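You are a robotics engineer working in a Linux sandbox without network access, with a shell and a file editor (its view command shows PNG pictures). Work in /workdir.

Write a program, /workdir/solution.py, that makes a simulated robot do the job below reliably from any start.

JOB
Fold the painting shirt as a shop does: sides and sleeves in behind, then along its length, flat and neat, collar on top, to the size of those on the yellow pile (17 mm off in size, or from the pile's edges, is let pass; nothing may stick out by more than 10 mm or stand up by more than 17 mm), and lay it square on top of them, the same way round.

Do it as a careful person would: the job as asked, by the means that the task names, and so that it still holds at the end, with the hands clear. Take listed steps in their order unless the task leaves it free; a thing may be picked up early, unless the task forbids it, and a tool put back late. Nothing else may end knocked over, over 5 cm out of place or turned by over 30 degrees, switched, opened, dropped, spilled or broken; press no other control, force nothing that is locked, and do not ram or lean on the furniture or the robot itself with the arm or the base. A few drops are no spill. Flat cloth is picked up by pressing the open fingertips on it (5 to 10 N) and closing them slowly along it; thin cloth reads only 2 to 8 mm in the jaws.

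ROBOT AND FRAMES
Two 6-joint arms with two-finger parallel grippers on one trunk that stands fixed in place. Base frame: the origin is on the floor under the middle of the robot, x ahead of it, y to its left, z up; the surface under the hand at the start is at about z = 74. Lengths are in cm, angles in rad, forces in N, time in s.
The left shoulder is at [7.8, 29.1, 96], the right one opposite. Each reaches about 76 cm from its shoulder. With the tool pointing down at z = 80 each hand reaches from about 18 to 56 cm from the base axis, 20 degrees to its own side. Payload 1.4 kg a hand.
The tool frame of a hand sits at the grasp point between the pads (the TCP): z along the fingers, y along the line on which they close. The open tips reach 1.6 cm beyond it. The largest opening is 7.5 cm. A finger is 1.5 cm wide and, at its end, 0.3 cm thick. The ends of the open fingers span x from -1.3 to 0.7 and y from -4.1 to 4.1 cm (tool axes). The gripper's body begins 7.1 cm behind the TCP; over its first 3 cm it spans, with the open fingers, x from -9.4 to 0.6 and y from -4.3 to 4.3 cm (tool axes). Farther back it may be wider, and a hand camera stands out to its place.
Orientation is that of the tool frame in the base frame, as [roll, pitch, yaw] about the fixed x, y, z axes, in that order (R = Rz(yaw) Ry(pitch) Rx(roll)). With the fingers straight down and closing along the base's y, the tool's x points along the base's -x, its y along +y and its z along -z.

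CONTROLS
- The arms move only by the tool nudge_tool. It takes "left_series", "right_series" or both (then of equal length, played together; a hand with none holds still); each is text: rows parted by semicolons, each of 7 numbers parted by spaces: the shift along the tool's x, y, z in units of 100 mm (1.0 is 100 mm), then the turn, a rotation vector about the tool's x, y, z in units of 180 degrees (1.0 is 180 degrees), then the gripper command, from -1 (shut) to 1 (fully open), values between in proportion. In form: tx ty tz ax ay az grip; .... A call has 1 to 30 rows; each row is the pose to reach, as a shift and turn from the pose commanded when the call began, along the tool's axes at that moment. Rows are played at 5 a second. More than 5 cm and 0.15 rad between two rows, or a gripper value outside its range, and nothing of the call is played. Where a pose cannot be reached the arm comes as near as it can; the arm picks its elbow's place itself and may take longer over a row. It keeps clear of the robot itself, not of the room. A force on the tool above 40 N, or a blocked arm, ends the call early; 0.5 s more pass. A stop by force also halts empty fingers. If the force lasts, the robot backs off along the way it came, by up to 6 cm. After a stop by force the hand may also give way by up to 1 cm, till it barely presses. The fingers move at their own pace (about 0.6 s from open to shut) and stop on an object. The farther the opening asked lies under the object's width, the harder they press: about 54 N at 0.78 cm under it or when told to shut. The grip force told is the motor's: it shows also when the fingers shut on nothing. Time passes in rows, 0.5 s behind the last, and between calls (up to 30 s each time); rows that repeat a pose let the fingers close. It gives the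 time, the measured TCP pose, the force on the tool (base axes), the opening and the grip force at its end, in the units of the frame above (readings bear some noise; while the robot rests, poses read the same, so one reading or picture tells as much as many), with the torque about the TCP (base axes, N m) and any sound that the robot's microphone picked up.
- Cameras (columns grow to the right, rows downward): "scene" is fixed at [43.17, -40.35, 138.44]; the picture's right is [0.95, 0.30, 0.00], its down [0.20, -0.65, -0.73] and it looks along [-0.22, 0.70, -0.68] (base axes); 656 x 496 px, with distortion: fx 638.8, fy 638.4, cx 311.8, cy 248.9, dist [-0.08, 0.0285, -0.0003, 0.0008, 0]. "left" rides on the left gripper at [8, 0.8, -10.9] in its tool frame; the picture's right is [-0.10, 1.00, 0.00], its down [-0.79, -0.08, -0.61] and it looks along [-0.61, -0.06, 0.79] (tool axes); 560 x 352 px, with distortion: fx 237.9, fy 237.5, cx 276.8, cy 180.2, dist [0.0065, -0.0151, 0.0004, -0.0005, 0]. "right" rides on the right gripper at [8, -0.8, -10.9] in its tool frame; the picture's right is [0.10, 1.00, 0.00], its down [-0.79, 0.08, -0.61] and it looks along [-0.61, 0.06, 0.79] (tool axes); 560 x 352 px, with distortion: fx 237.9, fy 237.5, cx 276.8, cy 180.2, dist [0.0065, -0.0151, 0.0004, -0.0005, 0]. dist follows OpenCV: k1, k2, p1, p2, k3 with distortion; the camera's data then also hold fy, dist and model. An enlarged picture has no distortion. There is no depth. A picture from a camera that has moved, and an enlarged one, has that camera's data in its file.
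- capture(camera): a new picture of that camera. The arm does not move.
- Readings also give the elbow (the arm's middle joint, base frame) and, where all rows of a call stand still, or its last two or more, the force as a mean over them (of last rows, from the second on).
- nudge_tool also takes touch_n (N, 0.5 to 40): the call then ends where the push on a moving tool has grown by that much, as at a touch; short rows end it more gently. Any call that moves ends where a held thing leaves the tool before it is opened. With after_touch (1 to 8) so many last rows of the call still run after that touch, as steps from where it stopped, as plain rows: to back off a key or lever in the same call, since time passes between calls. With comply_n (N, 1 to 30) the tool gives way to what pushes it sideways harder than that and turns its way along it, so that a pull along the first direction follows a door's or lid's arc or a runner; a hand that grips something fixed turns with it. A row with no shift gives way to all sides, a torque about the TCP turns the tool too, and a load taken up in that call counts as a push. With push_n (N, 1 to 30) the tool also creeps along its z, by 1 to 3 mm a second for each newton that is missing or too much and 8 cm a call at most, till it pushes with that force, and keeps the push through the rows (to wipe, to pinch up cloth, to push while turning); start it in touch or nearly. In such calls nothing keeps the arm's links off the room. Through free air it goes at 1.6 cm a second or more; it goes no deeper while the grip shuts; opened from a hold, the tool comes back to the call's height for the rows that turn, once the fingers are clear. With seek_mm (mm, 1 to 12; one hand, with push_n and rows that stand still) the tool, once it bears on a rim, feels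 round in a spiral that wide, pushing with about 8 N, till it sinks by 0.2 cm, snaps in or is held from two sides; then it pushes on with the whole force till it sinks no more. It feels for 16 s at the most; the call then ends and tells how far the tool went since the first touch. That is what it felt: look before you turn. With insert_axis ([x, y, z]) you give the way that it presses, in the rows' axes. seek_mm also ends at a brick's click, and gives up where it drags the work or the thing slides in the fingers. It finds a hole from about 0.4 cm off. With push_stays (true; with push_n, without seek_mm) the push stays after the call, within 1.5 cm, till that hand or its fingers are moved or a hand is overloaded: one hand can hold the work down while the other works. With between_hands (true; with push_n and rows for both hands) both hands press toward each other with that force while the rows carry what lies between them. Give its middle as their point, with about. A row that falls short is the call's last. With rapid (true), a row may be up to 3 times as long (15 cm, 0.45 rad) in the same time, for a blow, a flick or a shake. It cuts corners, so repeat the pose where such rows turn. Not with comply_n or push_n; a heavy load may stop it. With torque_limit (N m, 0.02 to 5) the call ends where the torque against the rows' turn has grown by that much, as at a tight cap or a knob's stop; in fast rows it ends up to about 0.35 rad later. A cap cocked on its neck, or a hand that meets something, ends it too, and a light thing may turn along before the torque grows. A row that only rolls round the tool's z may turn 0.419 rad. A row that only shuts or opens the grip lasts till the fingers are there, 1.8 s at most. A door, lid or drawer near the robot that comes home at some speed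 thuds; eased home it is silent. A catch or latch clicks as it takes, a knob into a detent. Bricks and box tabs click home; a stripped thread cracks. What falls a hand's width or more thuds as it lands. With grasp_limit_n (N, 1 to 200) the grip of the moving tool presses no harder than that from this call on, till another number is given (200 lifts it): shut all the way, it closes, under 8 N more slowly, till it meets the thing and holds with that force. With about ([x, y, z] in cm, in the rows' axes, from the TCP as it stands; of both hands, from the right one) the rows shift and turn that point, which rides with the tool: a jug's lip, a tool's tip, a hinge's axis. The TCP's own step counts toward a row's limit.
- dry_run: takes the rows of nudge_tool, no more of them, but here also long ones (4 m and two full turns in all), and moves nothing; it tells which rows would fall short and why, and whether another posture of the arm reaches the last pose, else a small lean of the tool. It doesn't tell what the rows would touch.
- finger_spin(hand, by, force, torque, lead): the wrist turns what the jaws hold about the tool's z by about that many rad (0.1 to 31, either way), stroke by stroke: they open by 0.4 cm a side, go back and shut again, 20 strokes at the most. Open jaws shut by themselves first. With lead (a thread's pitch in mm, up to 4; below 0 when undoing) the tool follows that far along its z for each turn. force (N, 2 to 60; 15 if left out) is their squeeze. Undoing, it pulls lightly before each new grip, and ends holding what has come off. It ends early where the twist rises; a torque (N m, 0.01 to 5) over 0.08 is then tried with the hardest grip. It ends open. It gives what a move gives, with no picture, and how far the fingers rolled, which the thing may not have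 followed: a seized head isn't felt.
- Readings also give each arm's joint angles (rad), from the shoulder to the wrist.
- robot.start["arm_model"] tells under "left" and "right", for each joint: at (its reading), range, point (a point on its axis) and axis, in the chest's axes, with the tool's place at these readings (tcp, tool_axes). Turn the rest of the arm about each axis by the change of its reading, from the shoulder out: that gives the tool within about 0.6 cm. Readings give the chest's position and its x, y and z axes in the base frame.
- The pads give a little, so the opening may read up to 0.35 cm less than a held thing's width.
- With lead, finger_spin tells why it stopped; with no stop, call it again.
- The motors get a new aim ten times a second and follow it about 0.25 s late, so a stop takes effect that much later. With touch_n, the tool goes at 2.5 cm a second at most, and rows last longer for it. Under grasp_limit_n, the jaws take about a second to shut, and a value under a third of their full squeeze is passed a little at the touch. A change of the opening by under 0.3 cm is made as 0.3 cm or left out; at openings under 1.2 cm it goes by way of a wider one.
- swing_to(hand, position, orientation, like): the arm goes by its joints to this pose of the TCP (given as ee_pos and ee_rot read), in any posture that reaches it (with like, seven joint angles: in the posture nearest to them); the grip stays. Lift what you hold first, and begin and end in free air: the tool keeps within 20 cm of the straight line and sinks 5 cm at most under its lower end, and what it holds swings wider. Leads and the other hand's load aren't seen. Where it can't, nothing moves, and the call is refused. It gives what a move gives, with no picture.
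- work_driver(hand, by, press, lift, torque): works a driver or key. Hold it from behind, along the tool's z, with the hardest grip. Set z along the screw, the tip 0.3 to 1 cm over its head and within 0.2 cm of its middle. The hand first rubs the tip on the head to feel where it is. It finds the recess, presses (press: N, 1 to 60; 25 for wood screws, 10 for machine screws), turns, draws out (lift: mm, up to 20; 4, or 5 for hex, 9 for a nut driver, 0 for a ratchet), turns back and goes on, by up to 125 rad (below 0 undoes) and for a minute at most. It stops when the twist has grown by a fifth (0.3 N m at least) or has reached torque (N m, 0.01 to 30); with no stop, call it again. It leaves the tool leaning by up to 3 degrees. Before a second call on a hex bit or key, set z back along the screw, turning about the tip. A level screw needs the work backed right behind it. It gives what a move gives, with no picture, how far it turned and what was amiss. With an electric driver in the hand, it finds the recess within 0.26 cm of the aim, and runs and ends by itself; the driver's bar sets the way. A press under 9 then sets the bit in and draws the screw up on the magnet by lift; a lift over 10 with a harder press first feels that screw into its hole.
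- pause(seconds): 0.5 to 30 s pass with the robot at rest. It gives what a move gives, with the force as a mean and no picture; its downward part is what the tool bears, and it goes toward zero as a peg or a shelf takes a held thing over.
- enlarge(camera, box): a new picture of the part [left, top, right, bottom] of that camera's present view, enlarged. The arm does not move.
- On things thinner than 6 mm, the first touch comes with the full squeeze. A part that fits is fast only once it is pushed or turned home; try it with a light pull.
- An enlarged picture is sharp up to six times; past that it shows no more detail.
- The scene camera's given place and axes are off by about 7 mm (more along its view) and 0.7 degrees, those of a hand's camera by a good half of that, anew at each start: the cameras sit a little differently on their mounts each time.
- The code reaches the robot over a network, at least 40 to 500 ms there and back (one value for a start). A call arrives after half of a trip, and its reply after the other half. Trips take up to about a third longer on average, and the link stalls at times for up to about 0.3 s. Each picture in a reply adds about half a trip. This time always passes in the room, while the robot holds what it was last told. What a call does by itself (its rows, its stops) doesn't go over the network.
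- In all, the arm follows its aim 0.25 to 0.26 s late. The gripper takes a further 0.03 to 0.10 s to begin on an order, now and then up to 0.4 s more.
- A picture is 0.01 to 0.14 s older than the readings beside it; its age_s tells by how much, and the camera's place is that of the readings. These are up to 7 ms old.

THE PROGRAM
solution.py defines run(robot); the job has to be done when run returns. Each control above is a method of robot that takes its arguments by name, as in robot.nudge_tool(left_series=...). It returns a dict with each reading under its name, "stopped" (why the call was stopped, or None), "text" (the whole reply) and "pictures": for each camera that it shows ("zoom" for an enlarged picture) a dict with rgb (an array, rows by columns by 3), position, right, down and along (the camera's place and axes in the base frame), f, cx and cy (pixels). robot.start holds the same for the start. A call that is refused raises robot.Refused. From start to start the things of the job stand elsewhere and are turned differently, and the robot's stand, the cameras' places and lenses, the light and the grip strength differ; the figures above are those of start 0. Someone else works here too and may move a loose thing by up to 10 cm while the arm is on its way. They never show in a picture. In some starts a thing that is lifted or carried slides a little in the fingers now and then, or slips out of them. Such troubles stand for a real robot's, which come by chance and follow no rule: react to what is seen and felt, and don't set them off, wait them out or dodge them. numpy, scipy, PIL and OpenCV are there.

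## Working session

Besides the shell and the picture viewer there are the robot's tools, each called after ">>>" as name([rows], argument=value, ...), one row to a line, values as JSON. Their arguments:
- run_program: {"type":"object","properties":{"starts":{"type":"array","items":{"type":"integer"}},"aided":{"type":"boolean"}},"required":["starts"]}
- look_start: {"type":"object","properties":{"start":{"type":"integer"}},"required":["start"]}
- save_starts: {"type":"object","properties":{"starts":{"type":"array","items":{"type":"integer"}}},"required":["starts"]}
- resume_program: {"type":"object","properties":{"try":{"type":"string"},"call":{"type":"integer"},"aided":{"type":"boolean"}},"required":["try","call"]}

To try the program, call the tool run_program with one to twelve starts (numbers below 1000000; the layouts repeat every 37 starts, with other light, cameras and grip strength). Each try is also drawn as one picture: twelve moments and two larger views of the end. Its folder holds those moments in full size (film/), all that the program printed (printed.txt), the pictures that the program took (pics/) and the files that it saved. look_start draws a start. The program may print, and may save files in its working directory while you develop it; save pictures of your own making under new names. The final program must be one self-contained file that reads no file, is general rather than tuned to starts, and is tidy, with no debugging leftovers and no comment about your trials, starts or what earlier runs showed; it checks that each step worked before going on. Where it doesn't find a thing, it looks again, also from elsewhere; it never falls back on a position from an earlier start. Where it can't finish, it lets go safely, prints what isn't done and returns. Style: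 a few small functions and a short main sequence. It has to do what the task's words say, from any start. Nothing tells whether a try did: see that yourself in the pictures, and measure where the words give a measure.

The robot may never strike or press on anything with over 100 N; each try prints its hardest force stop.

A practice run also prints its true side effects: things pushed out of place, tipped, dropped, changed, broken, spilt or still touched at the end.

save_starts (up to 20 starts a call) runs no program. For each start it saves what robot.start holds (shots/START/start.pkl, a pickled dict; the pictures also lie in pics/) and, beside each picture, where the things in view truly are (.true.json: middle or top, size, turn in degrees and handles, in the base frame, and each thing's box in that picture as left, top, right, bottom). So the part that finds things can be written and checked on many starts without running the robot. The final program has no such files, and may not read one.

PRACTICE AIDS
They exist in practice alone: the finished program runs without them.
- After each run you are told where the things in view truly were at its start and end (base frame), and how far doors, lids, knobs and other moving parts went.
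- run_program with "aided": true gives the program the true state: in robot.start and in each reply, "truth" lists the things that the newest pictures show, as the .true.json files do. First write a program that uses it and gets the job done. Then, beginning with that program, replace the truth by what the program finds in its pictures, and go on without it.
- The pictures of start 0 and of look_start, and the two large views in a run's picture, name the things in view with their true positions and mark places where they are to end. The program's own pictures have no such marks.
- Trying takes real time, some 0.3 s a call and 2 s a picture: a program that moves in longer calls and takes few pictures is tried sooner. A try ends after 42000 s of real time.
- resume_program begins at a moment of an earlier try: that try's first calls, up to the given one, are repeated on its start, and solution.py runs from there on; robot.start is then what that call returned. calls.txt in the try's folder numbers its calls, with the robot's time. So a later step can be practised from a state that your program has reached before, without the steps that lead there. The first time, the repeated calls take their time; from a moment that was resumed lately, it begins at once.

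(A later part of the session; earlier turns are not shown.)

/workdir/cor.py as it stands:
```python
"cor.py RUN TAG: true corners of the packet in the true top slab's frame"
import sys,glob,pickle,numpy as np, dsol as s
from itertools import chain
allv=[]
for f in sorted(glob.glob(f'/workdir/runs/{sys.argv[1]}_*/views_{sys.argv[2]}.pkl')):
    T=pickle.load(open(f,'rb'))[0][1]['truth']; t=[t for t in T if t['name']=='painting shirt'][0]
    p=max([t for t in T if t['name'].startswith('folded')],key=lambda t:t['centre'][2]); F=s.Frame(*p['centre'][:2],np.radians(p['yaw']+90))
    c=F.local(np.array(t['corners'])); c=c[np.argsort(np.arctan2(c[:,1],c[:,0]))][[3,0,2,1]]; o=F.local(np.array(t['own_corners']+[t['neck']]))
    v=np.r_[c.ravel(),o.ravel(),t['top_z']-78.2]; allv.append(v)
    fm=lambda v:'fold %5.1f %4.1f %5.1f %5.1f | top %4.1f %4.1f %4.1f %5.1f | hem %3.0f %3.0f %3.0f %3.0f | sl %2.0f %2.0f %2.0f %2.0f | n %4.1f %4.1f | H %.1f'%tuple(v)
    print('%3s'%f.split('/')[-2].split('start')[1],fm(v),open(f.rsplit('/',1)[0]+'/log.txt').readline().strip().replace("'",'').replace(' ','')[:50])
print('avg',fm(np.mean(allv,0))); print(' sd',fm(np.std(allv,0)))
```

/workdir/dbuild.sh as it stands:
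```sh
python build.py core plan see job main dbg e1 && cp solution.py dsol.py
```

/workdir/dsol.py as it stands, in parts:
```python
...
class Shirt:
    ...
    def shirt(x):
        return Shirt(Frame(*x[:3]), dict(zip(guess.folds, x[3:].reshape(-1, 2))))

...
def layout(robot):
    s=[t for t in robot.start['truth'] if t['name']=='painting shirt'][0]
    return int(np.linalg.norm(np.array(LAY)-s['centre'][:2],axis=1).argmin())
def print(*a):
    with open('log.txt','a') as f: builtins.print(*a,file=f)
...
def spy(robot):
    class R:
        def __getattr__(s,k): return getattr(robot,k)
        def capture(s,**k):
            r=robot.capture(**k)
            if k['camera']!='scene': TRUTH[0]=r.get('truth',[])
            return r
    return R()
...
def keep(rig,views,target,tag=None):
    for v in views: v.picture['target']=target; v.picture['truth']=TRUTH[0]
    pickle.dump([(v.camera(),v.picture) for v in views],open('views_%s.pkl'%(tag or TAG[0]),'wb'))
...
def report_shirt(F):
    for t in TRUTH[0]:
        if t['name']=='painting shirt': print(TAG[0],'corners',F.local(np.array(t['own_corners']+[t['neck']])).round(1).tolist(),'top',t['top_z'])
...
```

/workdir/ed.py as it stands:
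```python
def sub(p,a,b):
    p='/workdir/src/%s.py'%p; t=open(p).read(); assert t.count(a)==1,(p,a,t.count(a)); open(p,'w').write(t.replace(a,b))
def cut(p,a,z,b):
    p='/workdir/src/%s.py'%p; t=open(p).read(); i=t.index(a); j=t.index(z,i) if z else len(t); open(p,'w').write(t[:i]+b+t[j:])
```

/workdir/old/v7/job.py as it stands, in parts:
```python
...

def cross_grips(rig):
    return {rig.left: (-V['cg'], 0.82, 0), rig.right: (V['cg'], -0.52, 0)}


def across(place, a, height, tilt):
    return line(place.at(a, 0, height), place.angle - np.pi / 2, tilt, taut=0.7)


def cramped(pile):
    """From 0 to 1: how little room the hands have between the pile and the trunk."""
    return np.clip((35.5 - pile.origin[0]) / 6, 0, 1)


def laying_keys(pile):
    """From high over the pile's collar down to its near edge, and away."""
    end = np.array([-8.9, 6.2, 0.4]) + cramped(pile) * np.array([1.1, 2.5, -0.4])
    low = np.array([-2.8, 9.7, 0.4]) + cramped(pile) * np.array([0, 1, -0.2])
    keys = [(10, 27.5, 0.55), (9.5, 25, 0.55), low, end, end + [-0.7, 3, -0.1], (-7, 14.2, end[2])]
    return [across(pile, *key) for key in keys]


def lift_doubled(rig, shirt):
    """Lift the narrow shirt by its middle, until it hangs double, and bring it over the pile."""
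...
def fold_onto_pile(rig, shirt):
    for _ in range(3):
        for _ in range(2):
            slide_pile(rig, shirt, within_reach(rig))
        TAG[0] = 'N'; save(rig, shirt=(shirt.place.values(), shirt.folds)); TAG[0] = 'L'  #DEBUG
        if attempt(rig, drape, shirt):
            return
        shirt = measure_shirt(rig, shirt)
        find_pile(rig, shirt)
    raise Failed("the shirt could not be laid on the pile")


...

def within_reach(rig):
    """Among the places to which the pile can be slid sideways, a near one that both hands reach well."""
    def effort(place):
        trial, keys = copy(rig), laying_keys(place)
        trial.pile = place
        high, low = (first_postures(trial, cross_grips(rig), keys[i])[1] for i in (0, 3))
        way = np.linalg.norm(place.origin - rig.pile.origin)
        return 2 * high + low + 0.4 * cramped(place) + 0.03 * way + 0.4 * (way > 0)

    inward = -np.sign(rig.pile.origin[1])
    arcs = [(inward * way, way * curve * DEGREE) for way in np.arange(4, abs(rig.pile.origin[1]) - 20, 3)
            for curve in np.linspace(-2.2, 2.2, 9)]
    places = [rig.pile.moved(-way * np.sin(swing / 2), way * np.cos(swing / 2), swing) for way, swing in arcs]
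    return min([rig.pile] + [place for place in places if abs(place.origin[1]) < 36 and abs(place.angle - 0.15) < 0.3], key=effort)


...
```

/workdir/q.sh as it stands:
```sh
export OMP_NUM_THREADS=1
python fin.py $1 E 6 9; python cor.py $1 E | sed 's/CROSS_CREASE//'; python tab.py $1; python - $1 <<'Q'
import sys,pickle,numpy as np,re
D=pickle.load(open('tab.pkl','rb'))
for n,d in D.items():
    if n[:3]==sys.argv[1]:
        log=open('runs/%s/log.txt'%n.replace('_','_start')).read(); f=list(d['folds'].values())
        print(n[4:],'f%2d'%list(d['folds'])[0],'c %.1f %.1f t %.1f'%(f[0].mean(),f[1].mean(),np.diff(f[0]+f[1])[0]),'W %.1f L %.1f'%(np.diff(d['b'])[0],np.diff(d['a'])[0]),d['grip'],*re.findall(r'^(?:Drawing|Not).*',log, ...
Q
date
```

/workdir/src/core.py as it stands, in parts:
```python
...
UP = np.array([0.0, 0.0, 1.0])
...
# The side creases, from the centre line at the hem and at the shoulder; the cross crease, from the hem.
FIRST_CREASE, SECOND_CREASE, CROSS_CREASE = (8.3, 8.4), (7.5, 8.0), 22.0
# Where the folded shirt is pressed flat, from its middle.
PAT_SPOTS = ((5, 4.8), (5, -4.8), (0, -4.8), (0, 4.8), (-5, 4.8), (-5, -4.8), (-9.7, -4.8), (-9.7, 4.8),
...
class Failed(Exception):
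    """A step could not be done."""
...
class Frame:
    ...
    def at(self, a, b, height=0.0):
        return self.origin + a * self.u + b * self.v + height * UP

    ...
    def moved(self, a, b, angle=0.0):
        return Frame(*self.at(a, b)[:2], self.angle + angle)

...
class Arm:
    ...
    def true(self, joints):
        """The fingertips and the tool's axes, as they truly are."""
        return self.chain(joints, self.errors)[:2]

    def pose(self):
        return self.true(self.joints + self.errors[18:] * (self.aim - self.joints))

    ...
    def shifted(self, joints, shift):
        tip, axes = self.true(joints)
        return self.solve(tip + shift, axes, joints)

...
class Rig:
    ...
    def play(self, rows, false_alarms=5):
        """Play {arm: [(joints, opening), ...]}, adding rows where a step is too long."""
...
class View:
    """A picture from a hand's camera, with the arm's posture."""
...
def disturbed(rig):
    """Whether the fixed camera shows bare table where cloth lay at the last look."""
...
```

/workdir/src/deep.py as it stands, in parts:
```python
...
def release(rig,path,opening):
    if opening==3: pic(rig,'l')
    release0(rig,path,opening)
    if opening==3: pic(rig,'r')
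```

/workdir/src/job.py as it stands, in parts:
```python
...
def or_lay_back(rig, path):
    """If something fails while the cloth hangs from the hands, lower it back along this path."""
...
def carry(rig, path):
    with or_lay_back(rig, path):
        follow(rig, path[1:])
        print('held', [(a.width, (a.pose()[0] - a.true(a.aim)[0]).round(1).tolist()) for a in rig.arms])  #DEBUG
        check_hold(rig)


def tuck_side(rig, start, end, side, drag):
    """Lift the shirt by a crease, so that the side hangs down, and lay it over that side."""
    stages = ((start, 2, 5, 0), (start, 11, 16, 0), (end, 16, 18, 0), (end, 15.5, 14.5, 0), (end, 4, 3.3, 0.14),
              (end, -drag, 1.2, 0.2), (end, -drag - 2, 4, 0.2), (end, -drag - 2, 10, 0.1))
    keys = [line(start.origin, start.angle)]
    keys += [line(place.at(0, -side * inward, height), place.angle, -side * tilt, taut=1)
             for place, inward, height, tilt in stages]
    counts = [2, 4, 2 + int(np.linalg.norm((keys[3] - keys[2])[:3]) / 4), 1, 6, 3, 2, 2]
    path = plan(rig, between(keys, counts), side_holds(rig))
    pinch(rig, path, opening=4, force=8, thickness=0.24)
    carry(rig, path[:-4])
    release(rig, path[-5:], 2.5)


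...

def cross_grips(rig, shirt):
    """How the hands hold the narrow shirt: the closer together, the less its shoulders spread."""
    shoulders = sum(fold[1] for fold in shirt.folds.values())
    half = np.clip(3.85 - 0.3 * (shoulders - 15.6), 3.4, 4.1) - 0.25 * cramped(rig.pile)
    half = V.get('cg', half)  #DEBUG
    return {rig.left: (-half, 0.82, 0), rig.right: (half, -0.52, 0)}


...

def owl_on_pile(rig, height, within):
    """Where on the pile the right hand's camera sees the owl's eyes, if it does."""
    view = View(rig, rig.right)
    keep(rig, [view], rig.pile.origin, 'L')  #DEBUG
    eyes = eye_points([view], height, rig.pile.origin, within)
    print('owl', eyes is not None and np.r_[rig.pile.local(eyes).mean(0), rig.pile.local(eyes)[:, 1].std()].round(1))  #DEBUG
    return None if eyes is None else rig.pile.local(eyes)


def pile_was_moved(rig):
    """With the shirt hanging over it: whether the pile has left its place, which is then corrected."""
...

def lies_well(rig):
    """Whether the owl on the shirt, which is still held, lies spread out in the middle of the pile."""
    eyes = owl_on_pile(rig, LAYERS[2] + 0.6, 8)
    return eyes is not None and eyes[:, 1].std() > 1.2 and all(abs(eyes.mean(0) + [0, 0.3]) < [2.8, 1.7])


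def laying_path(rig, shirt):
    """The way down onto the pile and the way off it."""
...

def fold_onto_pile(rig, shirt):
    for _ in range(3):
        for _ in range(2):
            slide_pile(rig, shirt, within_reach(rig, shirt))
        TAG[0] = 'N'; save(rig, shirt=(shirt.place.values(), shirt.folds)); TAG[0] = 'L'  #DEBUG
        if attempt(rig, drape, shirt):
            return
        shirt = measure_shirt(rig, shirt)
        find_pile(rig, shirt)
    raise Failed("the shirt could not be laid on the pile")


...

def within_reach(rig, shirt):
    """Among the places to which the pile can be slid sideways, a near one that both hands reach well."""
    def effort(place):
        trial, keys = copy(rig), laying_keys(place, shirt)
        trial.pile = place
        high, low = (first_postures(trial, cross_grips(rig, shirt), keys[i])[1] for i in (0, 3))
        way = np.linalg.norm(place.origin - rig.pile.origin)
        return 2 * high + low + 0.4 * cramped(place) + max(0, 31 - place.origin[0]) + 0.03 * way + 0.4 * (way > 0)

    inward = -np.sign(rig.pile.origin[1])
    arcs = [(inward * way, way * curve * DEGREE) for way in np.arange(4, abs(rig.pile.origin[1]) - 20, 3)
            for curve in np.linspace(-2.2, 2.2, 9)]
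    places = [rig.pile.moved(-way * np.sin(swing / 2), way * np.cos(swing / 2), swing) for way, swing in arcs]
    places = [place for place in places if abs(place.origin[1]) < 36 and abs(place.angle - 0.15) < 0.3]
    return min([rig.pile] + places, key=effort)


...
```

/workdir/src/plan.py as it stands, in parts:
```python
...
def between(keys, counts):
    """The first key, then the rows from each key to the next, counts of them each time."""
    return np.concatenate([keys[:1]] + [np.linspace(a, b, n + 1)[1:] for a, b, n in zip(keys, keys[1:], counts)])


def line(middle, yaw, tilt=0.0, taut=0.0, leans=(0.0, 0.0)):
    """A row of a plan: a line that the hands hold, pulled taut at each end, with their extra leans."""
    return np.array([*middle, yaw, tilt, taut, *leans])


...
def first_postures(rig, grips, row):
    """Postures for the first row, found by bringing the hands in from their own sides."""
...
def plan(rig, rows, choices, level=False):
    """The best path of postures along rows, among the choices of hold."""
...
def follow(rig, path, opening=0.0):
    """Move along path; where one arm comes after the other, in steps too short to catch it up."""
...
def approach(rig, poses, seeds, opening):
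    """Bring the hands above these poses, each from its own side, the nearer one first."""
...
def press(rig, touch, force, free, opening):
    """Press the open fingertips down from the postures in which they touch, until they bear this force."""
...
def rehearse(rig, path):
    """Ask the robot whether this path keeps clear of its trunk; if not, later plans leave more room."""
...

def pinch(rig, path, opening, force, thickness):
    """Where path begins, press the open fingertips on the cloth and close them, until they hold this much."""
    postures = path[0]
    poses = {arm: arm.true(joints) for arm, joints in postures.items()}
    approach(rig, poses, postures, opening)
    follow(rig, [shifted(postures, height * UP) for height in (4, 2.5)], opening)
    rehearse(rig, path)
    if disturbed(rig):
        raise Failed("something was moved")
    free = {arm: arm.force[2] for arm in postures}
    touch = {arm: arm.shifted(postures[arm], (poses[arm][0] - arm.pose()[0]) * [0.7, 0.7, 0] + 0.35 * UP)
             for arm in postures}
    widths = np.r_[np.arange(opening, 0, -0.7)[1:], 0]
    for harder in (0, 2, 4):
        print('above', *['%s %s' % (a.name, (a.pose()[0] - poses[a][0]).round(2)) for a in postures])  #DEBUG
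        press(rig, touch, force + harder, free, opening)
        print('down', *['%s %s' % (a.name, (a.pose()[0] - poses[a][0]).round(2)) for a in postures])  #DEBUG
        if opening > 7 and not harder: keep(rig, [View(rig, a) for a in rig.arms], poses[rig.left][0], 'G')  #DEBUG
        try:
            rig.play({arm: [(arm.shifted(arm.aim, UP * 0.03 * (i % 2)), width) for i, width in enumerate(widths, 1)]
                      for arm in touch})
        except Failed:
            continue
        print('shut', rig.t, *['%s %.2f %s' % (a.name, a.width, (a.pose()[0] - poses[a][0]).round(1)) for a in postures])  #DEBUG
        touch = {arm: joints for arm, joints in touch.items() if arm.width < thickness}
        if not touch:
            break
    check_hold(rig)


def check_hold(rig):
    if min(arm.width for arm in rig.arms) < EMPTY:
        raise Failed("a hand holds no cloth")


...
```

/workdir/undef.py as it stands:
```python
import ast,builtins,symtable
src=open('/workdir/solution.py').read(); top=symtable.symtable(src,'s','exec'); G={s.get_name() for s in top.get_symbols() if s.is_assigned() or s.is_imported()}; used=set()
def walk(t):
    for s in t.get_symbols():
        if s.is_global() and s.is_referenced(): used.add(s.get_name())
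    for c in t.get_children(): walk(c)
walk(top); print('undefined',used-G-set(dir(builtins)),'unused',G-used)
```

>>> run_program(starts=[1134,1145,1146,1149,1151,1156,1158,1161,1162,1163,1165,1169], aided=true)

```text
start 1134: the program ran to its end; ended at 317 s after 147 calls; force stops 0; side effects: none; picture: runs/060_start1134/film.png
truly, at the start (base frame, cm): painting shirt middle [47.0, 6.8, 74.2], its own corners (two of the hem, then the upper outer ends) [[20.0, 16.0, 74.2], [29.7, -15.9, 74.2], [65.3, -14.0, 74.3], [50.6, 34.3, 74.3]], the middle of its top edge [66.4, 12.7, 74.2], 100% lying open; folded painting shirt middle [29.8, -37.6, 77.1], turned -81.0 degrees; folded painting shirt middle [30.9, -36.4, 75.0], turned -83.0 degrees
truly, at the end (base frame, cm): painting shirt middle [28.7, -38.2, 79.3], its own corners (two of the hem, then the upper outer ends) [[37.9, -33.1, 78.6], [39.5, -40.8, 78.5], [30.8, -33.9, 79.4], [33.3, -43.7, 79.9]], the middle of its top edge [39.9, -36.9, 78.3], 27% lying open; folded painting shirt middle [29.8, -37.6, 77.1], turned -81.0 degrees; folded painting shirt middle [30.9, -36.4, 75.0], turned -83.0 degrees

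start 1145: the program ran to its end; ended at 295 s after 168 calls; force stops 0; side effects: sh pile was pushed out of place; picture: runs/060_start1145/film.png
truly, at the start (base frame, cm): painting shirt middle [52.8, 6.2, 74.2], its own corners (two of the hem, then the upper outer ends) [[26.0, 15.8, 74.2], [35.1, -16.2, 74.2], [70.7, -15.0, 74.3], [56.9, 33.6, 74.3]], the middle of its top edge [72.3, 11.7, 74.2], 100% lying open; folded painting shirt middle [39.8, -34.8, 77.1], turned -102.0 degrees; folded painting shirt middle [40.8, -35.0, 75.0], turned -105.0 degrees
truly, at the end (base frame, cm): painting shirt middle [40.9, -28.7, 79.3], its own corners (two of the hem, then the upper outer ends) [[50.3, -22.7, 78.6], [50.4, -32.4, 78.6], [44.1, -25.5, 79.3], [46.0, -34.2, 79.6]], the middle of its top edge [51.9, -27.6, 78.3], 27% lying open; folded painting shirt middle [41.1, -28.5, 77.1], turned -85.0 degrees; folded painting shirt middle [42.2, -28.1, 75.0], turned -86.0 degrees

start 1146: the program ran to its end; ended at 264 s after 164 calls; force stops 0; side effects: sh pile was pushed out of place; picture: runs/060_start1146/film.png
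truly, at the start (base frame, cm): painting shirt middle [50.1, 7.1, 74.2], its own corners (two of the hem, then the upper outer ends) [[28.7, 26.0, 74.2], [25.4, -7.2, 74.2], [59.0, -19.1, 74.3], [63.9, 31.1, 74.3]], the middle of its top edge [70.3, 5.2, 74.2], 100% lying open; folded painting shirt middle [44.0, -39.5, 77.1], turned -64.0 degrees; folded painting shirt middle [44.7, -39.0, 75.0], turned -67.0 degrees
truly, at the end (base frame, cm): painting shirt middle [40.7, -34.3, 79.2], its own corners (two of the hem, then the upper outer ends) [[49.0, -26.1, 78.6], [51.8, -34.6, 78.5], [41.1, -29.5, 79.4], [47.5, -36.4, 79.5]], the middle of its top edge [50.8, -30.8, 78.5], 27% lying open; folded painting shirt middle [41.4, -34.1, 77.1], turned -73.0 degrees; folded painting shirt middle [42.6, -33.5, 75.0], turned -73.0 degrees

start 1149: the program ran to its end; ended at 350 s after 167 calls; force stops 0; side effects: sh pile was pushed out of place; picture: runs/060_start1149/film.png
truly, at the start (base frame, cm): painting shirt middle [46.4, -3.0, 74.2], its own corners (two of the hem, then the upper outer ends) [[21.4, 10.7, 74.2], [25.5, -22.4, 74.2], [60.9, -26.7, 74.3], [54.7, 23.4, 74.3]], the middle of its top edge [66.5, -0.6, 74.2], 100% lying open; folded painting shirt middle [32.7, -49.2, 77.1], turned -85.0 degrees; folded painting shirt middle [33.9, -48.5, 75.0], turned -87.0 degrees
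truly, at the end (base frame, cm): painting shirt middle [32.2, -33.9, 79.3], its own corners (two of the hem, then the upper outer ends) [[40.6, -30.5, 78.5], [40.6, -37.6, 78.7], [37.1, -29.7, 79.8], [36.6, -37.8, 79.4]], the middle of its top edge [43.0, -35.6, 78.3], 28% lying open; folded painting shirt middle [32.3, -34.0, 77.1], turned -91.0 degrees; folded painting shirt middle [33.2, -33.8, 75.0], turned -91.0 degrees

start 1151: the program ran to its end; ended at 244 s after 144 calls; force stops 0; side effects: none; picture: runs/060_start1151/film.png
truly, at the start (base frame, cm): painting shirt middle [51.6, 15.1, 74.2], its own corners (two of the hem, then the upper outer ends) [[28.1, 31.3, 74.2], [28.8, -2.0, 74.2], [63.6, -9.9, 74.3], [62.6, 40.6, 74.3]], the middle of its top edge [71.9, 15.5, 74.2], 100% lying open; folded painting shirt middle [38.6, -28.6, 77.1], turned -60.0 degrees; folded painting shirt middle [39.2, -28.1, 75.0], turned -62.0 degrees
truly, at the end (base frame, cm): painting shirt middle [38.4, -28.3, 79.2], its own corners (two of the hem, then the upper outer ends) [[43.9, -19.7, 78.9], [48.7, -26.8, 79.4], [38.8, -21.4, 79.1], [44.4, -30.8, 79.5]], the middle of its top edge [48.3, -23.5, 78.8], 27% lying open; folded painting shirt middle [38.6, -28.6, 77.1], turned -60.0 degrees; folded painting shirt middle [39.2, -28.1, 75.0], turned -62.0 degrees

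start 1156: the program ran to its end; ended at 256 s after 162 calls; force stops 0; side effects: sh pile was pushed out of place; picture: runs/060_start1156/film.png
truly, at the start (base frame, cm): painting shirt middle [44.8, 6.6, 74.2], its own corners (two of the hem, then the upper outer ends) [[23.1, 25.0, 74.2], [20.4, -8.2, 74.2], [54.2, -19.5, 74.3], [58.3, 30.8, 74.3]], the middle of its top edge [65.0, 4.9, 74.2], 100% lying open; folded painting shirt middle [33.3, -33.6, 77.1], turned -81.0 degrees; folded painting shirt middle [34.4, -32.5, 75.0], turned -84.0 degrees
truly, at the end (base frame, cm): painting shirt middle [31.8, -27.3, 79.3], its own corners (two of the hem, then the upper outer ends) [[42.3, -24.9, 78.8], [42.2, -31.8, 78.6], [34.8, -23.5, 79.5], [35.3, -33.2, 79.6]], the middle of its top edge [42.6, -28.4, 78.5], 25% lying open; folded painting shirt middle [33.0, -27.9, 77.1], turned -94.0 degrees; folded painting shirt middle [34.0, -27.9, 75.0], turned -94.0 degrees

start 1158: the program ran to its end; ended at 256 s after 166 calls; force stops 0; side effects: sh pile was pushed out of place; picture: runs/060_start1158/film.png
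truly, at the start (base frame, cm): painting shirt middle [46.8, 12.1, 74.2], its own corners (two of the hem, then the upper outer ends) [[21.6, 25.5, 74.2], [26.1, -7.5, 74.2], [61.6, -11.4, 74.3], [54.8, 38.6, 74.3]], the middle of its top edge [66.9, 14.8, 74.2], 100% lying open; folded painting shirt middle [49.5, -32.7, 77.1], turned -78.0 degrees; folded painting shirt middle [50.6, -31.5, 75.0], turned -81.0 degrees
truly, at the end (base frame, cm): painting shirt middle [45.0, -24.0, 79.2], its own corners (two of the hem, then the upper outer ends) [[53.9, -17.4, 78.6], [54.4, -23.6, 78.9], [47.2, -18.1, 79.6], [48.6, -27.5, 79.1]], the middle of its top edge [55.6, -20.3, 78.6], 27% lying open; folded painting shirt middle [46.0, -24.4, 77.1], turned -74.0 degrees; folded painting shirt middle [47.0, -23.5, 75.0], turned -76.0 degrees

start 1161: the program ran to its end; ended at 251 s after 168 calls; force stops 0; side effects: sh pile was pushed out of place; picture: runs/060_start1161/film.png
truly, at the start (base frame, cm): painting shirt middle [47.1, 0.0, 74.2], its own corners (two of the hem, then the upper outer ends) [[21.2, 11.9, 74.2], [27.6, -20.8, 74.2], [63.2, -22.5, 74.3], [53.5, 27.0, 74.3]], the middle of its top edge [67.0, 3.9, 74.2], 100% lying open; folded painting shirt middle [45.3, -45.6, 77.1], turned -114.0 degrees; folded painting shirt middle [46.2, -45.2, 75.0], turned -117.0 degrees
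truly, at the end (base frame, cm): painting shirt middle [46.7, -27.3, 79.2], its own corners (two of the hem, then the upper outer ends) [[53.0, -17.5, 78.7], [57.3, -28.4, 78.8], [49.0, -22.3, 79.2], [51.9, -29.1, 78.9]], the middle of its top edge [57.5, -23.4, 78.3], 30% lying open; folded painting shirt middle [47.3, -27.3, 77.1], turned -70.0 degrees; folded painting shirt middle [48.1, -26.8, 75.0], turned -72.0 degrees

start 1162: the program ran to its end; ended at 266 s after 169 calls; force stops 0; side effects: sh pile was pushed out of place; picture: runs/060_start1162/film.png
truly, at the start (base frame, cm): painting shirt middle [46.0, -1.4, 74.2], its own corners (two of the hem, then the upper outer ends) [[21.8, 13.6, 74.2], [24.1, -19.6, 74.2], [59.2, -25.7, 74.3], [55.7, 24.6, 74.3]], the middle of its top edge [66.2, 0.1, 74.2], 100% lying open; folded painting shirt middle [46.9, -48.3, 77.1], turned -115.0 degrees; folded painting shirt middle [47.8, -47.8, 75.0], turned -118.0 degrees
truly, at the end (base frame, cm): painting shirt middle [50.3, -21.4, 79.3], its own corners (two of the hem, then the upper outer ends) [[59.7, -16.3, 78.8], [60.6, -23.7, 78.7], [52.7, -17.0, 79.6], [54.8, -26.4, 79.9]], the middle of its top edge [61.0, -20.5, 78.5], 26% lying open; folded painting shirt middle [51.1, -21.6, 77.1], turned -82.0 degrees; folded painting shirt middle [52.1, -20.6, 75.0], turned -82.0 degrees

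start 1163: the program ran to its end; ended at 307 s after 151 calls; force stops 0; side effects: none; picture: runs/060_start1163/film.png
truly, at the start (base frame, cm): painting shirt middle [46.9, 1.8, 74.2], its own corners (two of the hem, then the upper outer ends) [[22.3, 16.2, 74.2], [25.4, -16.9, 74.2], [60.7, -22.3, 74.3], [56.0, 28.0, 74.3]], the middle of its top edge [67.1, 3.7, 74.2], 100% lying open; folded painting shirt middle [31.0, -31.7, 77.1], turned -89.0 degrees; folded painting shirt middle [32.0, -31.4, 75.0], turned -92.0 degrees
truly, at the end (base frame, cm): painting shirt middle [30.8, -31.8, 79.2], its own corners (two of the hem, then the upper outer ends) [[40.0, -26.8, 78.7], [40.7, -36.3, 78.5], [34.9, -28.2, 79.4], [34.4, -36.0, 79.1]], the middle of its top edge [41.8, -32.5, 78.3], 28% lying open; folded painting shirt middle [31.0, -31.7, 77.1], turned -89.0 degrees; folded painting shirt middle [32.0, -31.4, 75.0], turned -92.0 degrees

start 1165: the program ran to its end; ended at 261 s after 164 calls; force stops 0; side effects: sh pile was pushed out of place; picture: runs/060_start1165/film.png
truly, at the start (base frame, cm): painting shirt middle [52.3, 10.9, 74.2], its own corners (two of the hem, then the upper outer ends) [[27.7, 25.3, 74.2], [30.8, -7.8, 74.2], [66.0, -13.2, 74.3], [61.4, 37.0, 74.3]], the middle of its top edge [72.5, 12.7, 74.2], 100% lying open; folded painting shirt middle [45.1, -35.5, 77.1], turned -97.0 degrees; folded painting shirt middle [46.1, -35.8, 75.0], turned -99.0 degrees
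truly, at the end (base frame, cm): painting shirt middle [45.6, -30.3, 79.3], its own corners (two of the hem, then the upper outer ends) [[54.2, -19.2, 78.1], [54.1, -32.3, 78.5], [48.2, -26.4, 79.4], [49.1, -36.1, 79.2]], the middle of its top edge [56.8, -29.8, 78.3], 29% lying open; folded painting shirt middle [45.5, -29.6, 77.1], turned -80.0 degrees; folded painting shirt middle [46.6, -29.0, 75.0], turned -83.0 degrees

start 1169: the program ran to its end; ended at 266 s after 163 calls; force stops 0; side effects: sh pile was pushed out of place; picture: runs/060_start1169/film.png
truly, at the start (base frame, cm): painting shirt middle [45.9, 0.9, 74.2], its own corners (two of the hem, then the upper outer ends) [[20.2, 13.3, 74.2], [26.0, -19.5, 74.2], [61.6, -22.0, 74.3], [52.9, 27.8, 74.3]], the middle of its top edge [65.9, 4.4, 74.2], 100% lying open; folded painting shirt middle [32.9, -40.6, 77.1], turned -112.0 degrees; folded painting shirt middle [33.8, -40.2, 75.0], turned -115.0 degrees
truly, at the end (base frame, cm): painting shirt middle [35.0, -33.8, 79.2], its own corners (two of the hem, then the upper outer ends) [[45.0, -28.9, 78.6], [45.3, -39.5, 78.5], [40.0, -31.6, 79.1], [40.2, -35.1, 78.7]], the middle of its top edge [45.3, -35.2, 78.6], 29% lying open; folded painting shirt middle [35.2, -34.7, 77.1], turned -95.0 degrees; folded painting shirt middle [36.2, -34.9, 75.0], turned -95.0 degrees
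```

```bash
cd /workdir && bash q.sh 060
```

```text
1134 fold -10.7  7.8 -10.5  -8.6 | top  9.6  8.0  9.8  -8.7 | hem   9   3   9  -5 | sl  2  3  3 -7 | n 10.1 -0.9 | H 2.9 {cg:4.6}
1145 fold  -9.4  8.1  -9.7  -8.8 | top 10.0  8.9 10.2  -8.8 | hem  10   5   9  -5 | sl  3  3  4 -6 | n 10.8 -0.0 | H 3.0 {cg:5.3}
1146 fold -11.0  7.0  -9.8  -9.1 | top  7.5 10.9  9.8  -8.4 | hem  10   5  10  -4 | sl  1  4  5 -4 | n 10.0  0.4 | H 2.7 {cg:5.3}
1149 fold  -9.8  8.6 -10.6  -7.6 | top 10.6  9.4 10.4  -9.9 | hem   8   4   8  -3 | sl  5  4  4 -4 | n 10.7 -1.4 | H 2.8 {cg:4.6}
1151 fold -10.3  7.9  -9.1  -8.2 | top 10.5  8.6 10.4  -8.1 | hem   9   5  10  -3 | sl  4  6  4 -5 | n 11.0 -0.4 | H 2.7 {cg:6.0}
1156 fold -11.1  8.6 -10.7  -7.7 | top  8.6  9.5  9.6  -7.6 | hem   9   4   9  -3 | sl  1  5  3 -5 | n  9.6  0.2 | H 2.9 {cg:5.3}
1158 fold -10.6  8.7 -10.8  -7.7 | top  8.8 10.0 10.4  -7.7 | hem  10   5   8  -2 | sl  3  6  2 -4 | n 10.4  1.3 | H 2.8 {cg:4.6}
1161 fold -11.1  8.1  -9.9  -9.4 | top  9.2 10.1 10.5  -8.9 | hem   9   7   9  -4 | sl  3  4  4 -3 | n 10.9  0.2 | H 2.6 {cg:6.0}
1162 fold -10.1  8.8 -10.7  -7.5 | top  9.1  9.3  8.9  -9.2 | hem   9   4   9  -3 | sl  2  4  3 -5 | n 10.0 -0.3 | H 3.0 {cg:4.6}
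1163 fold  -9.9  8.2  -9.5  -8.8 | top 10.0  8.9  9.8  -9.8 | hem   9   5  10  -5 | sl  4  3  3 -4 | n 10.8 -1.0 | H 2.7 {cg:5.3}
1165 fold  -8.0  8.8 -10.9  -8.1 | top 10.4  8.7  9.9 -11.0 | hem  10   9   8  -4 | sl  3  3  2 -7 | n 11.1 -2.2 | H 2.8 {cg:6.0}
1169 fold -10.5  9.4  -9.7  -8.3 | top  7.3 11.8  9.5  -8.8 | hem   9   7  10  -4 | sl  5  4  5  0 | n 10.1  0.4 | H 3.0 {cg:6.0}
avg fold -10.2  8.3 -10.2  -8.3 | top  9.3  9.5  9.9  -8.9 | hem   9   5   9  -4 | sl  3  4  4 -4 | n 10.4 -0.3 | H 2.8
 sd fold   0.9  0.6   0.6   0.6 | top  1.1  1.0  0.5   0.9 | hem   1   2   1   1 | sl  1  1  1  2 | n  0.5  0.9 | H 0.1
213
1134 f 1 c 7.8 8.8 t -0.7 W 18.9 L 23.2 (0.67, 0.73)
1145 f 1 c 8.7 8.1 t -0.3 W 19.2 L 22.6 (0.86, 0.64)
1146 f 1 c 8.8 8.4 t -0.3 W 20.3 L 22.6 (0.7, 0.66)
1149 f 1 c 8.7 8.4 t 0.1 W 19.2 L 22.8 (0.78, 0.71)
1151 f-1 c 8.3 8.1 t 0.4 W 20.0 L 23.9 (0.83, 0.65)
1156 f 1 c 8.7 8.1 t 0.1 W 18.2 L 22.1 (0.7, 0.68)
1158 f 1 c 8.0 8.5 t -0.6 W 18.6 L 22.9 (0.68, 0.68)
1161 f 1 c 9.4 8.1 t -1.1 W 20.6 L 22.6 (0.67, 0.66) Not done: folding the shirt onto the pile; the shirt reaches too far over the pile's edges.
1162 f 1 c 8.3 8.5 t 0.3 W 18.6 L 22.5 (0.86, 0.76)
1163 f 1 c 9.0 7.9 t 1.6 W 19.8 L 22.6 (0.76, 0.86)
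1165 f 1 c 8.4 9.3 t -2.0 W 20.7 L 22.6 (0.71, 0.69) Not done: folding the shirt onto the pile; the shirt reaches too far over the pile's edges.
1169 f 1 c 9.5 8.2 t 2.7 W 21.8 L 22.1 (0.85, 0.85) Not done: folding the shirt onto the pile; the shirt reaches too far over the pile's edges.
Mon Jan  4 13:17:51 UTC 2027
```

View /workdir/pics/C.png

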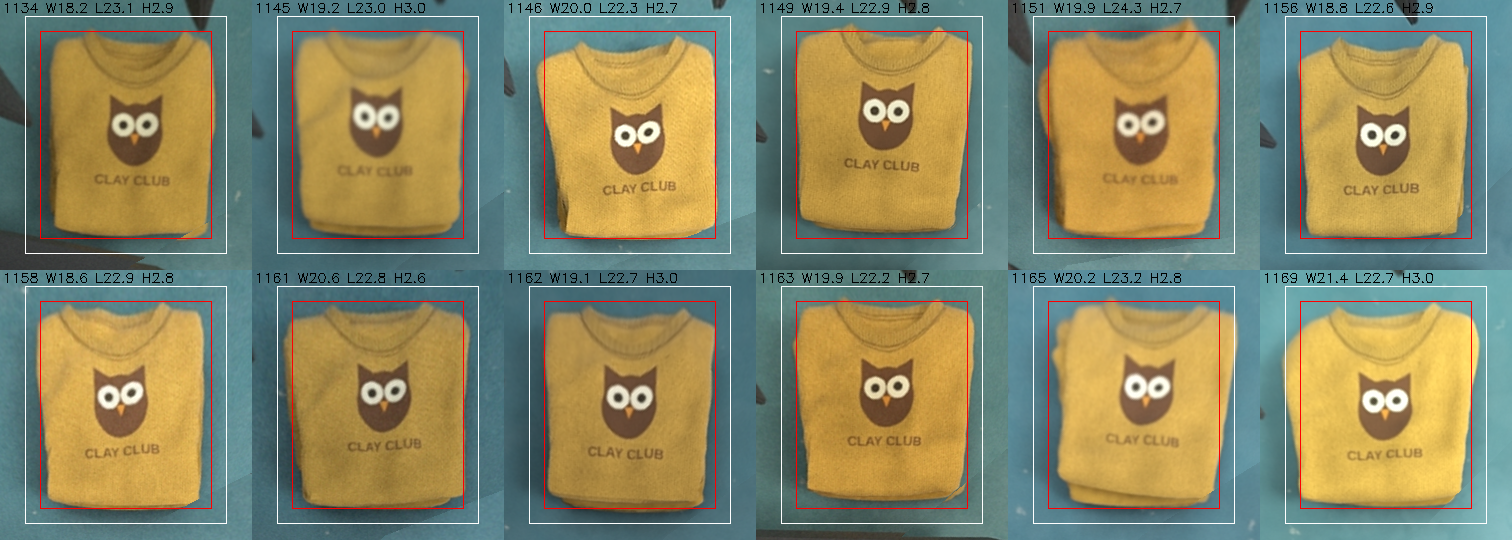

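```bash
cd /workdir && mkdir -p old/v15 && cp src/*.py old/v15/ && cat ed.py && python - <<'P'
from ed import *
cut('plan',"def pinch(rig","def check_hold",'''def bite(rig, touch, free, opening, force, thickness):
    """Press the open fingertips on the cloth and close them slowly, until they hold this much."""
    widths = np.r_[np.arange(opening, 0, -0.7)[1:], 0]
    for harder in (0, 2, 4):
        press(rig, touch, force + harder, free, opening)
        try:
            rig.play({arm: [(arm.shifted(arm.aim, UP * 0.03 * (i % 2)), width) for i, width in enumerate(widths, 1)]
                      for arm in touch})
        except Failed:
            continue
        print('shut', rig.t, *['%s %.2f %s' % (a.name, a.width, (a.pose()[0] - a.true(touch[a])[0]).round(2)) for a in touch])  #DEBUG
        touch = {arm: joints for arm, joints in touch.items() if arm.width < thickness}
        if not touch:
            break
    check_hold(rig)


def pinch(rig, path, openings, force, thickness):
    """Take up the cloth where path begins. With two openings: raise a ridge, then take all of it."""
    postures = path[0]
    poses = {arm: arm.true(joints) for arm, joints in postures.items()}
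    approach(rig, poses, postures, openings[0])
    follow(rig, [shifted(postures, height * UP) for height in (4, 2.5)], openings[0])
    rehearse(rig, path)
    if disturbed(rig):
        raise Failed("something was moved")
    free = {arm: arm.force[2] for arm in postures}
    touch = {arm: arm.shifted(postures[arm], (poses[arm][0] - arm.pose()[0]) * [0.7, 0.7, 0] + 0.35 * UP)
             for arm in postures}
    bite(rig, touch, free, openings[0], force, thickness)
    for opening in openings[1:]:
        follow(rig, [shifted(touch, height * UP) for height in (0, 4, 4)])
        follow(rig, [shifted(touch, height * UP) for height in (4, 4, 4, 4, 4, 4, 3, 1.5)], opening)
        print('over', *['%s %s' % (a.name, (a.pose()[0] - poses[a][0]).round(2)) for a in postures])  #DEBUG
        bite(rig, touch, free, opening, force, thickness)
        print('deep', *['%s %s' % (a.name, (a.pose()[0] - poses[a][0]).round(2)) for a in postures])  #DEBUG
        keep(rig, [View(rig, rig.right)], poses[rig.left][0], 'G')  #DEBUG


''')
sub('job',"pinch(rig, path, opening=4,","pinch(rig, path, openings=(4,),")
cut('job',"def cross_grips","def owl_on_pile",'''def cross_grips(rig):
    """How the hands hold the narrow shirt: close together, so that they also hold both sleeves."""
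    return {rig.left: (-HALF_GRIP, 0.82, 0), rig.right: (HALF_GRIP, -0.52, 0)}


def across(place, a, height, *hold):
    return line(place.at(a, 0, height), place.angle - np.pi / 2, *hold)


def lift_doubled(rig, shirt):
    """Lift the narrow shirt by its middle, until it hangs double, and bring it over the pile."""
    left, right = shirt.folds[1], shirt.folds[-1]
    crease = shirt.place.moved(CROSS_CREASE, (left - right).mean() / 2, np.diff(left - right)[0] / 86)
    keys = [across(crease, *key) for key in LIFTING] + [across(rig.pile, *LAYING[0])]
    path = plan(rig, between(keys, [2, 5, 2, 10]), [cross_grips(rig)])
    pinch(rig, path, openings=(6, 7.3), force=10, thickness=0.45)
    carry(rig, path)
    keep(rig, [View(rig, rig.right)], rig.pile.origin, 'H')  #DEBUG
    return path


''')
cut('job',"def lies_well","def fold_onto_pile",'''def laying_path(rig):
    """The way down onto the pile and the way off it."""
    path = plan(rig, between([across(rig.pile, *key) for key in LAYING], [3, 6, 3, 2, 2]), [cross_grips(rig)])
    return path[:-4], path[-5:]


def drape(rig, shirt):
    """Fold the shirt along its length and lay it on the pile."""
    down, away = laying_path(rig)
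    lifted = lift_doubled(rig, shirt)
    if pile_was_moved(rig):
        with or_lay_back(rig, lifted):
            down, away = laying_path(rig)
    follow(rig, down)
    print('laid', *['%s %s' % (a.name, (a.pose()[0] - a.true(a.aim)[0]).round(2)) for a in rig.arms]); owl_on_pile(rig, 80.2, 8)  #DEBUG
    release(rig, away, 3)


''')
sub('job',"within_reach(rig, shirt))","within_reach(rig))")
sub('job',"def within_reach(rig, shirt)","def within_reach(rig)")
cut('job',"        trial, keys = copy(rig)","\n    inward = ",'''        trial = copy(rig)
        trial.pile = place
        high, low = (first_postures(trial, cross_grips(rig), across(place, *LAYING[i]))[1] for i in (0, 3))
        way = np.linalg.norm(place.origin - rig.pile.origin)
        return 2 * high + low + 0.5 * max(0, 31 - place.origin[0]) + 0.03 * way + 0.4 * (way > 0)
''')
sub('core',"(8.3, 8.4), (7.5, 8.0), 22.0\n",'''(8.5, 9.0), (7.9, 8.7), 22.4
HALF_GRIP = 4.1
# The way of the doubled shirt, from its cross crease and from the pile's middle:
# (toward the collar, height, tilt, pull to each side, extra leans of the hands).
SPLAYED = (0.12, -0.02)
LIFTING = ((0, 0), (0.8, 4, 0, 0.5), (6, 18.2, 0.44, 0.5, SPLAYED), (6, 23.7, 0.55, 0.5, SPLAYED))
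LAYING = ((10.7, 23.7, 0.55, 0.5, SPLAYED), (10.1, 21.2, 0.55, 0.5, SPLAYED), (1.8, 9.7, 0.4, 0.5, SPLAYED),
          (-4.4, 6.4, 0.55, 0.7), (-5.7, 9.4, 0.45, 3), (-6.9, 14.2, 0.2, 4))
''')
P
cat > src/e1.py <<'P'

V={}
BASE={}
A_={}; B_=dict(LAYING=((12.7,22.5,.55,.5,SPLAYED),(12.3,20,.55,.5,SPLAYED),(2.5,9.2,.5,.5,SPLAYED))+LAYING[3:])
VAR={i:(A_,B_)[i%2] for i in range(37)}
def check(rig,tag): pass
def extra(rig): rig.pile and report_shirt(rig.pile)
def put_pile_back(*a): pass
main=run
def run(robot):
    robot=spy(robot); V.update(BASE); V.update(VAR.get(layout(robot),{})); print(VAR.get(layout(robot))); globals().update({k:v for k,v in V.items() if k.isupper()}); t=time.time()
    main(robot); print('real',time.time()-t)
P
bash dbuild.sh; python undef.py; cat mock.py | head -60
```

```text
def sub(p,a,b):
    p='/workdir/src/%s.py'%p; t=open(p).read(); assert t.count(a)==1,(p,a,t.count(a)); open(p,'w').write(t.replace(a,b))
def cut(p,a,z,b):
    p='/workdir/src/%s.py'%p; t=open(p).read(); i=t.index(a); j=t.index(z,i) if z else len(t); open(p,'w').write(t[:i]+b+t[j:])
undefined {'STATE'} unused {'B_', 'true_frame', 'snap', 'sides', 'A_', 'resume_rig'}
"kinematic stand-in: checks that plans exist and rows are legal"
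import dsol as s, pickle, json, numpy as np, sys, os
class Mock:
    class Refused(Exception): pass
    def __init__(m,i):
        m.start=pickle.load(open(f'/workdir/shots/{i}/start.pkl','rb'))
        m.start['truth']=max((json.load(open(f'/workdir/shots/{i}/pics/000_{c}.true.json'))['things'] for c in ('scene','left','right')),key=len); m.t=0
        if len(m.start['truth'])<3: m.start['truth']+=[dict(name='folded',centre=[38,-46,z],yaw=-90) for z in (75,77)]
        s.TRUTH[0]=m.start['truth']; PILE[0]=s.slabs(m.start['truth'])[0]
    def swing_to(m,**k): m.t+=2; return dict(stopped=None,text='',t=m.t)
    def dry_run(m,**k): return dict(text="")
    def nudge_tool(m,**k):
        for n,v in k.items():
            if 'series' in n:
                r=np.array([[0]*7]+[[float(x) for x in row.split()] for row in v.split(';')]); R=s.Rotation.from_rotvec(r[:,3:6]*np.pi)
                assert np.linalg.norm(np.diff(r[:,:3],axis=0),axis=1).max()<.5 and (R[1:]*R[:-1].inv()).magnitude().max()<.15 and abs(r[:,6]).max()<=1 and len(r)<=31
        m.t+=len(r)*.2+.5
        return dict(stopped=None,text='',t=m.t)
PILE=[0]
def take(rig,reply,moved):
    rig.t=reply['t']
    for a in rig.arms:
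        a.joints=a.aim; a.force=np.array([0,0,max(0,20*(74.1-a.pose()[0][2]))]); a.width=max(a.opening,.6)
s.Rig.take=take
for k in 'snap keep save report_shirt report_pile'.split(): setattr(s,k,lambda *a,**k:None)
s.View=lambda rig,arm:1; s.check=s.inspect=s.sides=s.eye_points=s.scene=s.disturbed=lambda *a:None
def fs(rig):
    S=s.true_frame(rig.robot.start['truth']); s.park(rig); m=S.at(23,0)
    for a in rig.arms: s.look(rig,a,[a.solve_view(m+[-b,o*a.side,u],m,r) for b,o,u,r in s.OUTLOOKS])
    return S
def fp(rig,shirt):
    s.look_down(rig,[rig.right],PILE[0].origin+4*s.UP,(.7,-.7)); rig.pile=PILE[0]
def ms(rig,e): s.look_down(rig,rig.arms,e.place.at(22,0),(e.place.angle+1.57,)); return e
pp=s.push_pile
def push(rig,goal): pp(rig,goal); PILE[0]=goal
s.find_shirt=fs; s.find_pile=fp; s.measure_shirt=ms; s.push_pile=push
def pr(*a):
    if a[0]=='plan': print('%.1f/%.1f@%d'%a[2:5]+(' g%.0f'%a[7] if a[7] is not False else ''),end=' | ')
    elif str(a[0]) in ('FAIL','Drawing back:','push to','travel via') or str(a[0]).startswith('Not'): print(*a,end=' | ')
s.print=pr; s.lies_well=lambda r:True
if __name__=='__main__':
    for i in (map(int,sys.argv[1:]) if len(sys.argv)>1 else s.VAR): print('\n',i,end=' '); s.run(Mock(i))
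```

```bash
cd /workdir && export OMP_NUM_THREADS=1; for d in runs/060*; do grep -h -m1 -E "^owl" $d/log.txt | tr '\n' ' '; done; timeout 500 python mock.py 24 2 15
```

```text
owl [-0.1 -0.7  1.5] owl [-0.2  0.1  1.6] owl [-0.6 -0.1  1.6] owl [ 0.6 -0.1  1.5] owl [-0.3 -0.4  1.6] owl [-0.2 -0.   1.5] owl [ 0.8 -0.4  1.6] owl [ 0.5 -1.   1.5] owl [-0.   0.   1.6] owl [ 0.2 -0.2  1.5] owl [-0.   0.2  1.6] owl [-0.2  0.1  1.6] 
 24 0.8/1.2@9 g4 | 0.9/1.3@9 g5 | push to (31.0 -29.4 -8) | 0.0/0.0@0 | push to (31.8 -22.4 -5) | 0.0/0.0@0 | 0.0/0.5@13 g8 | 0.6/0.6@0 g5 | 0.0/0.1@6 | 
 2 1.1/1.4@6 g4 | 1.1/1.6@9 g4 | push to (33.2 -35.5 3) | 0.0/0.0@0 | 0.1/0.1@12 g8 | 0.6/0.6@0 g5 | 0.0/0.0@7 | 
 15 1.2/1.4@23 g4 | 1.1/1.6@9 g4 | push to (36.4 -33.1 14) | 0.0/0.0@0 | 0.0/0.1@12 g8 | 0.6/0.6@0 g5 | 0.0/0.0@14 | 
```

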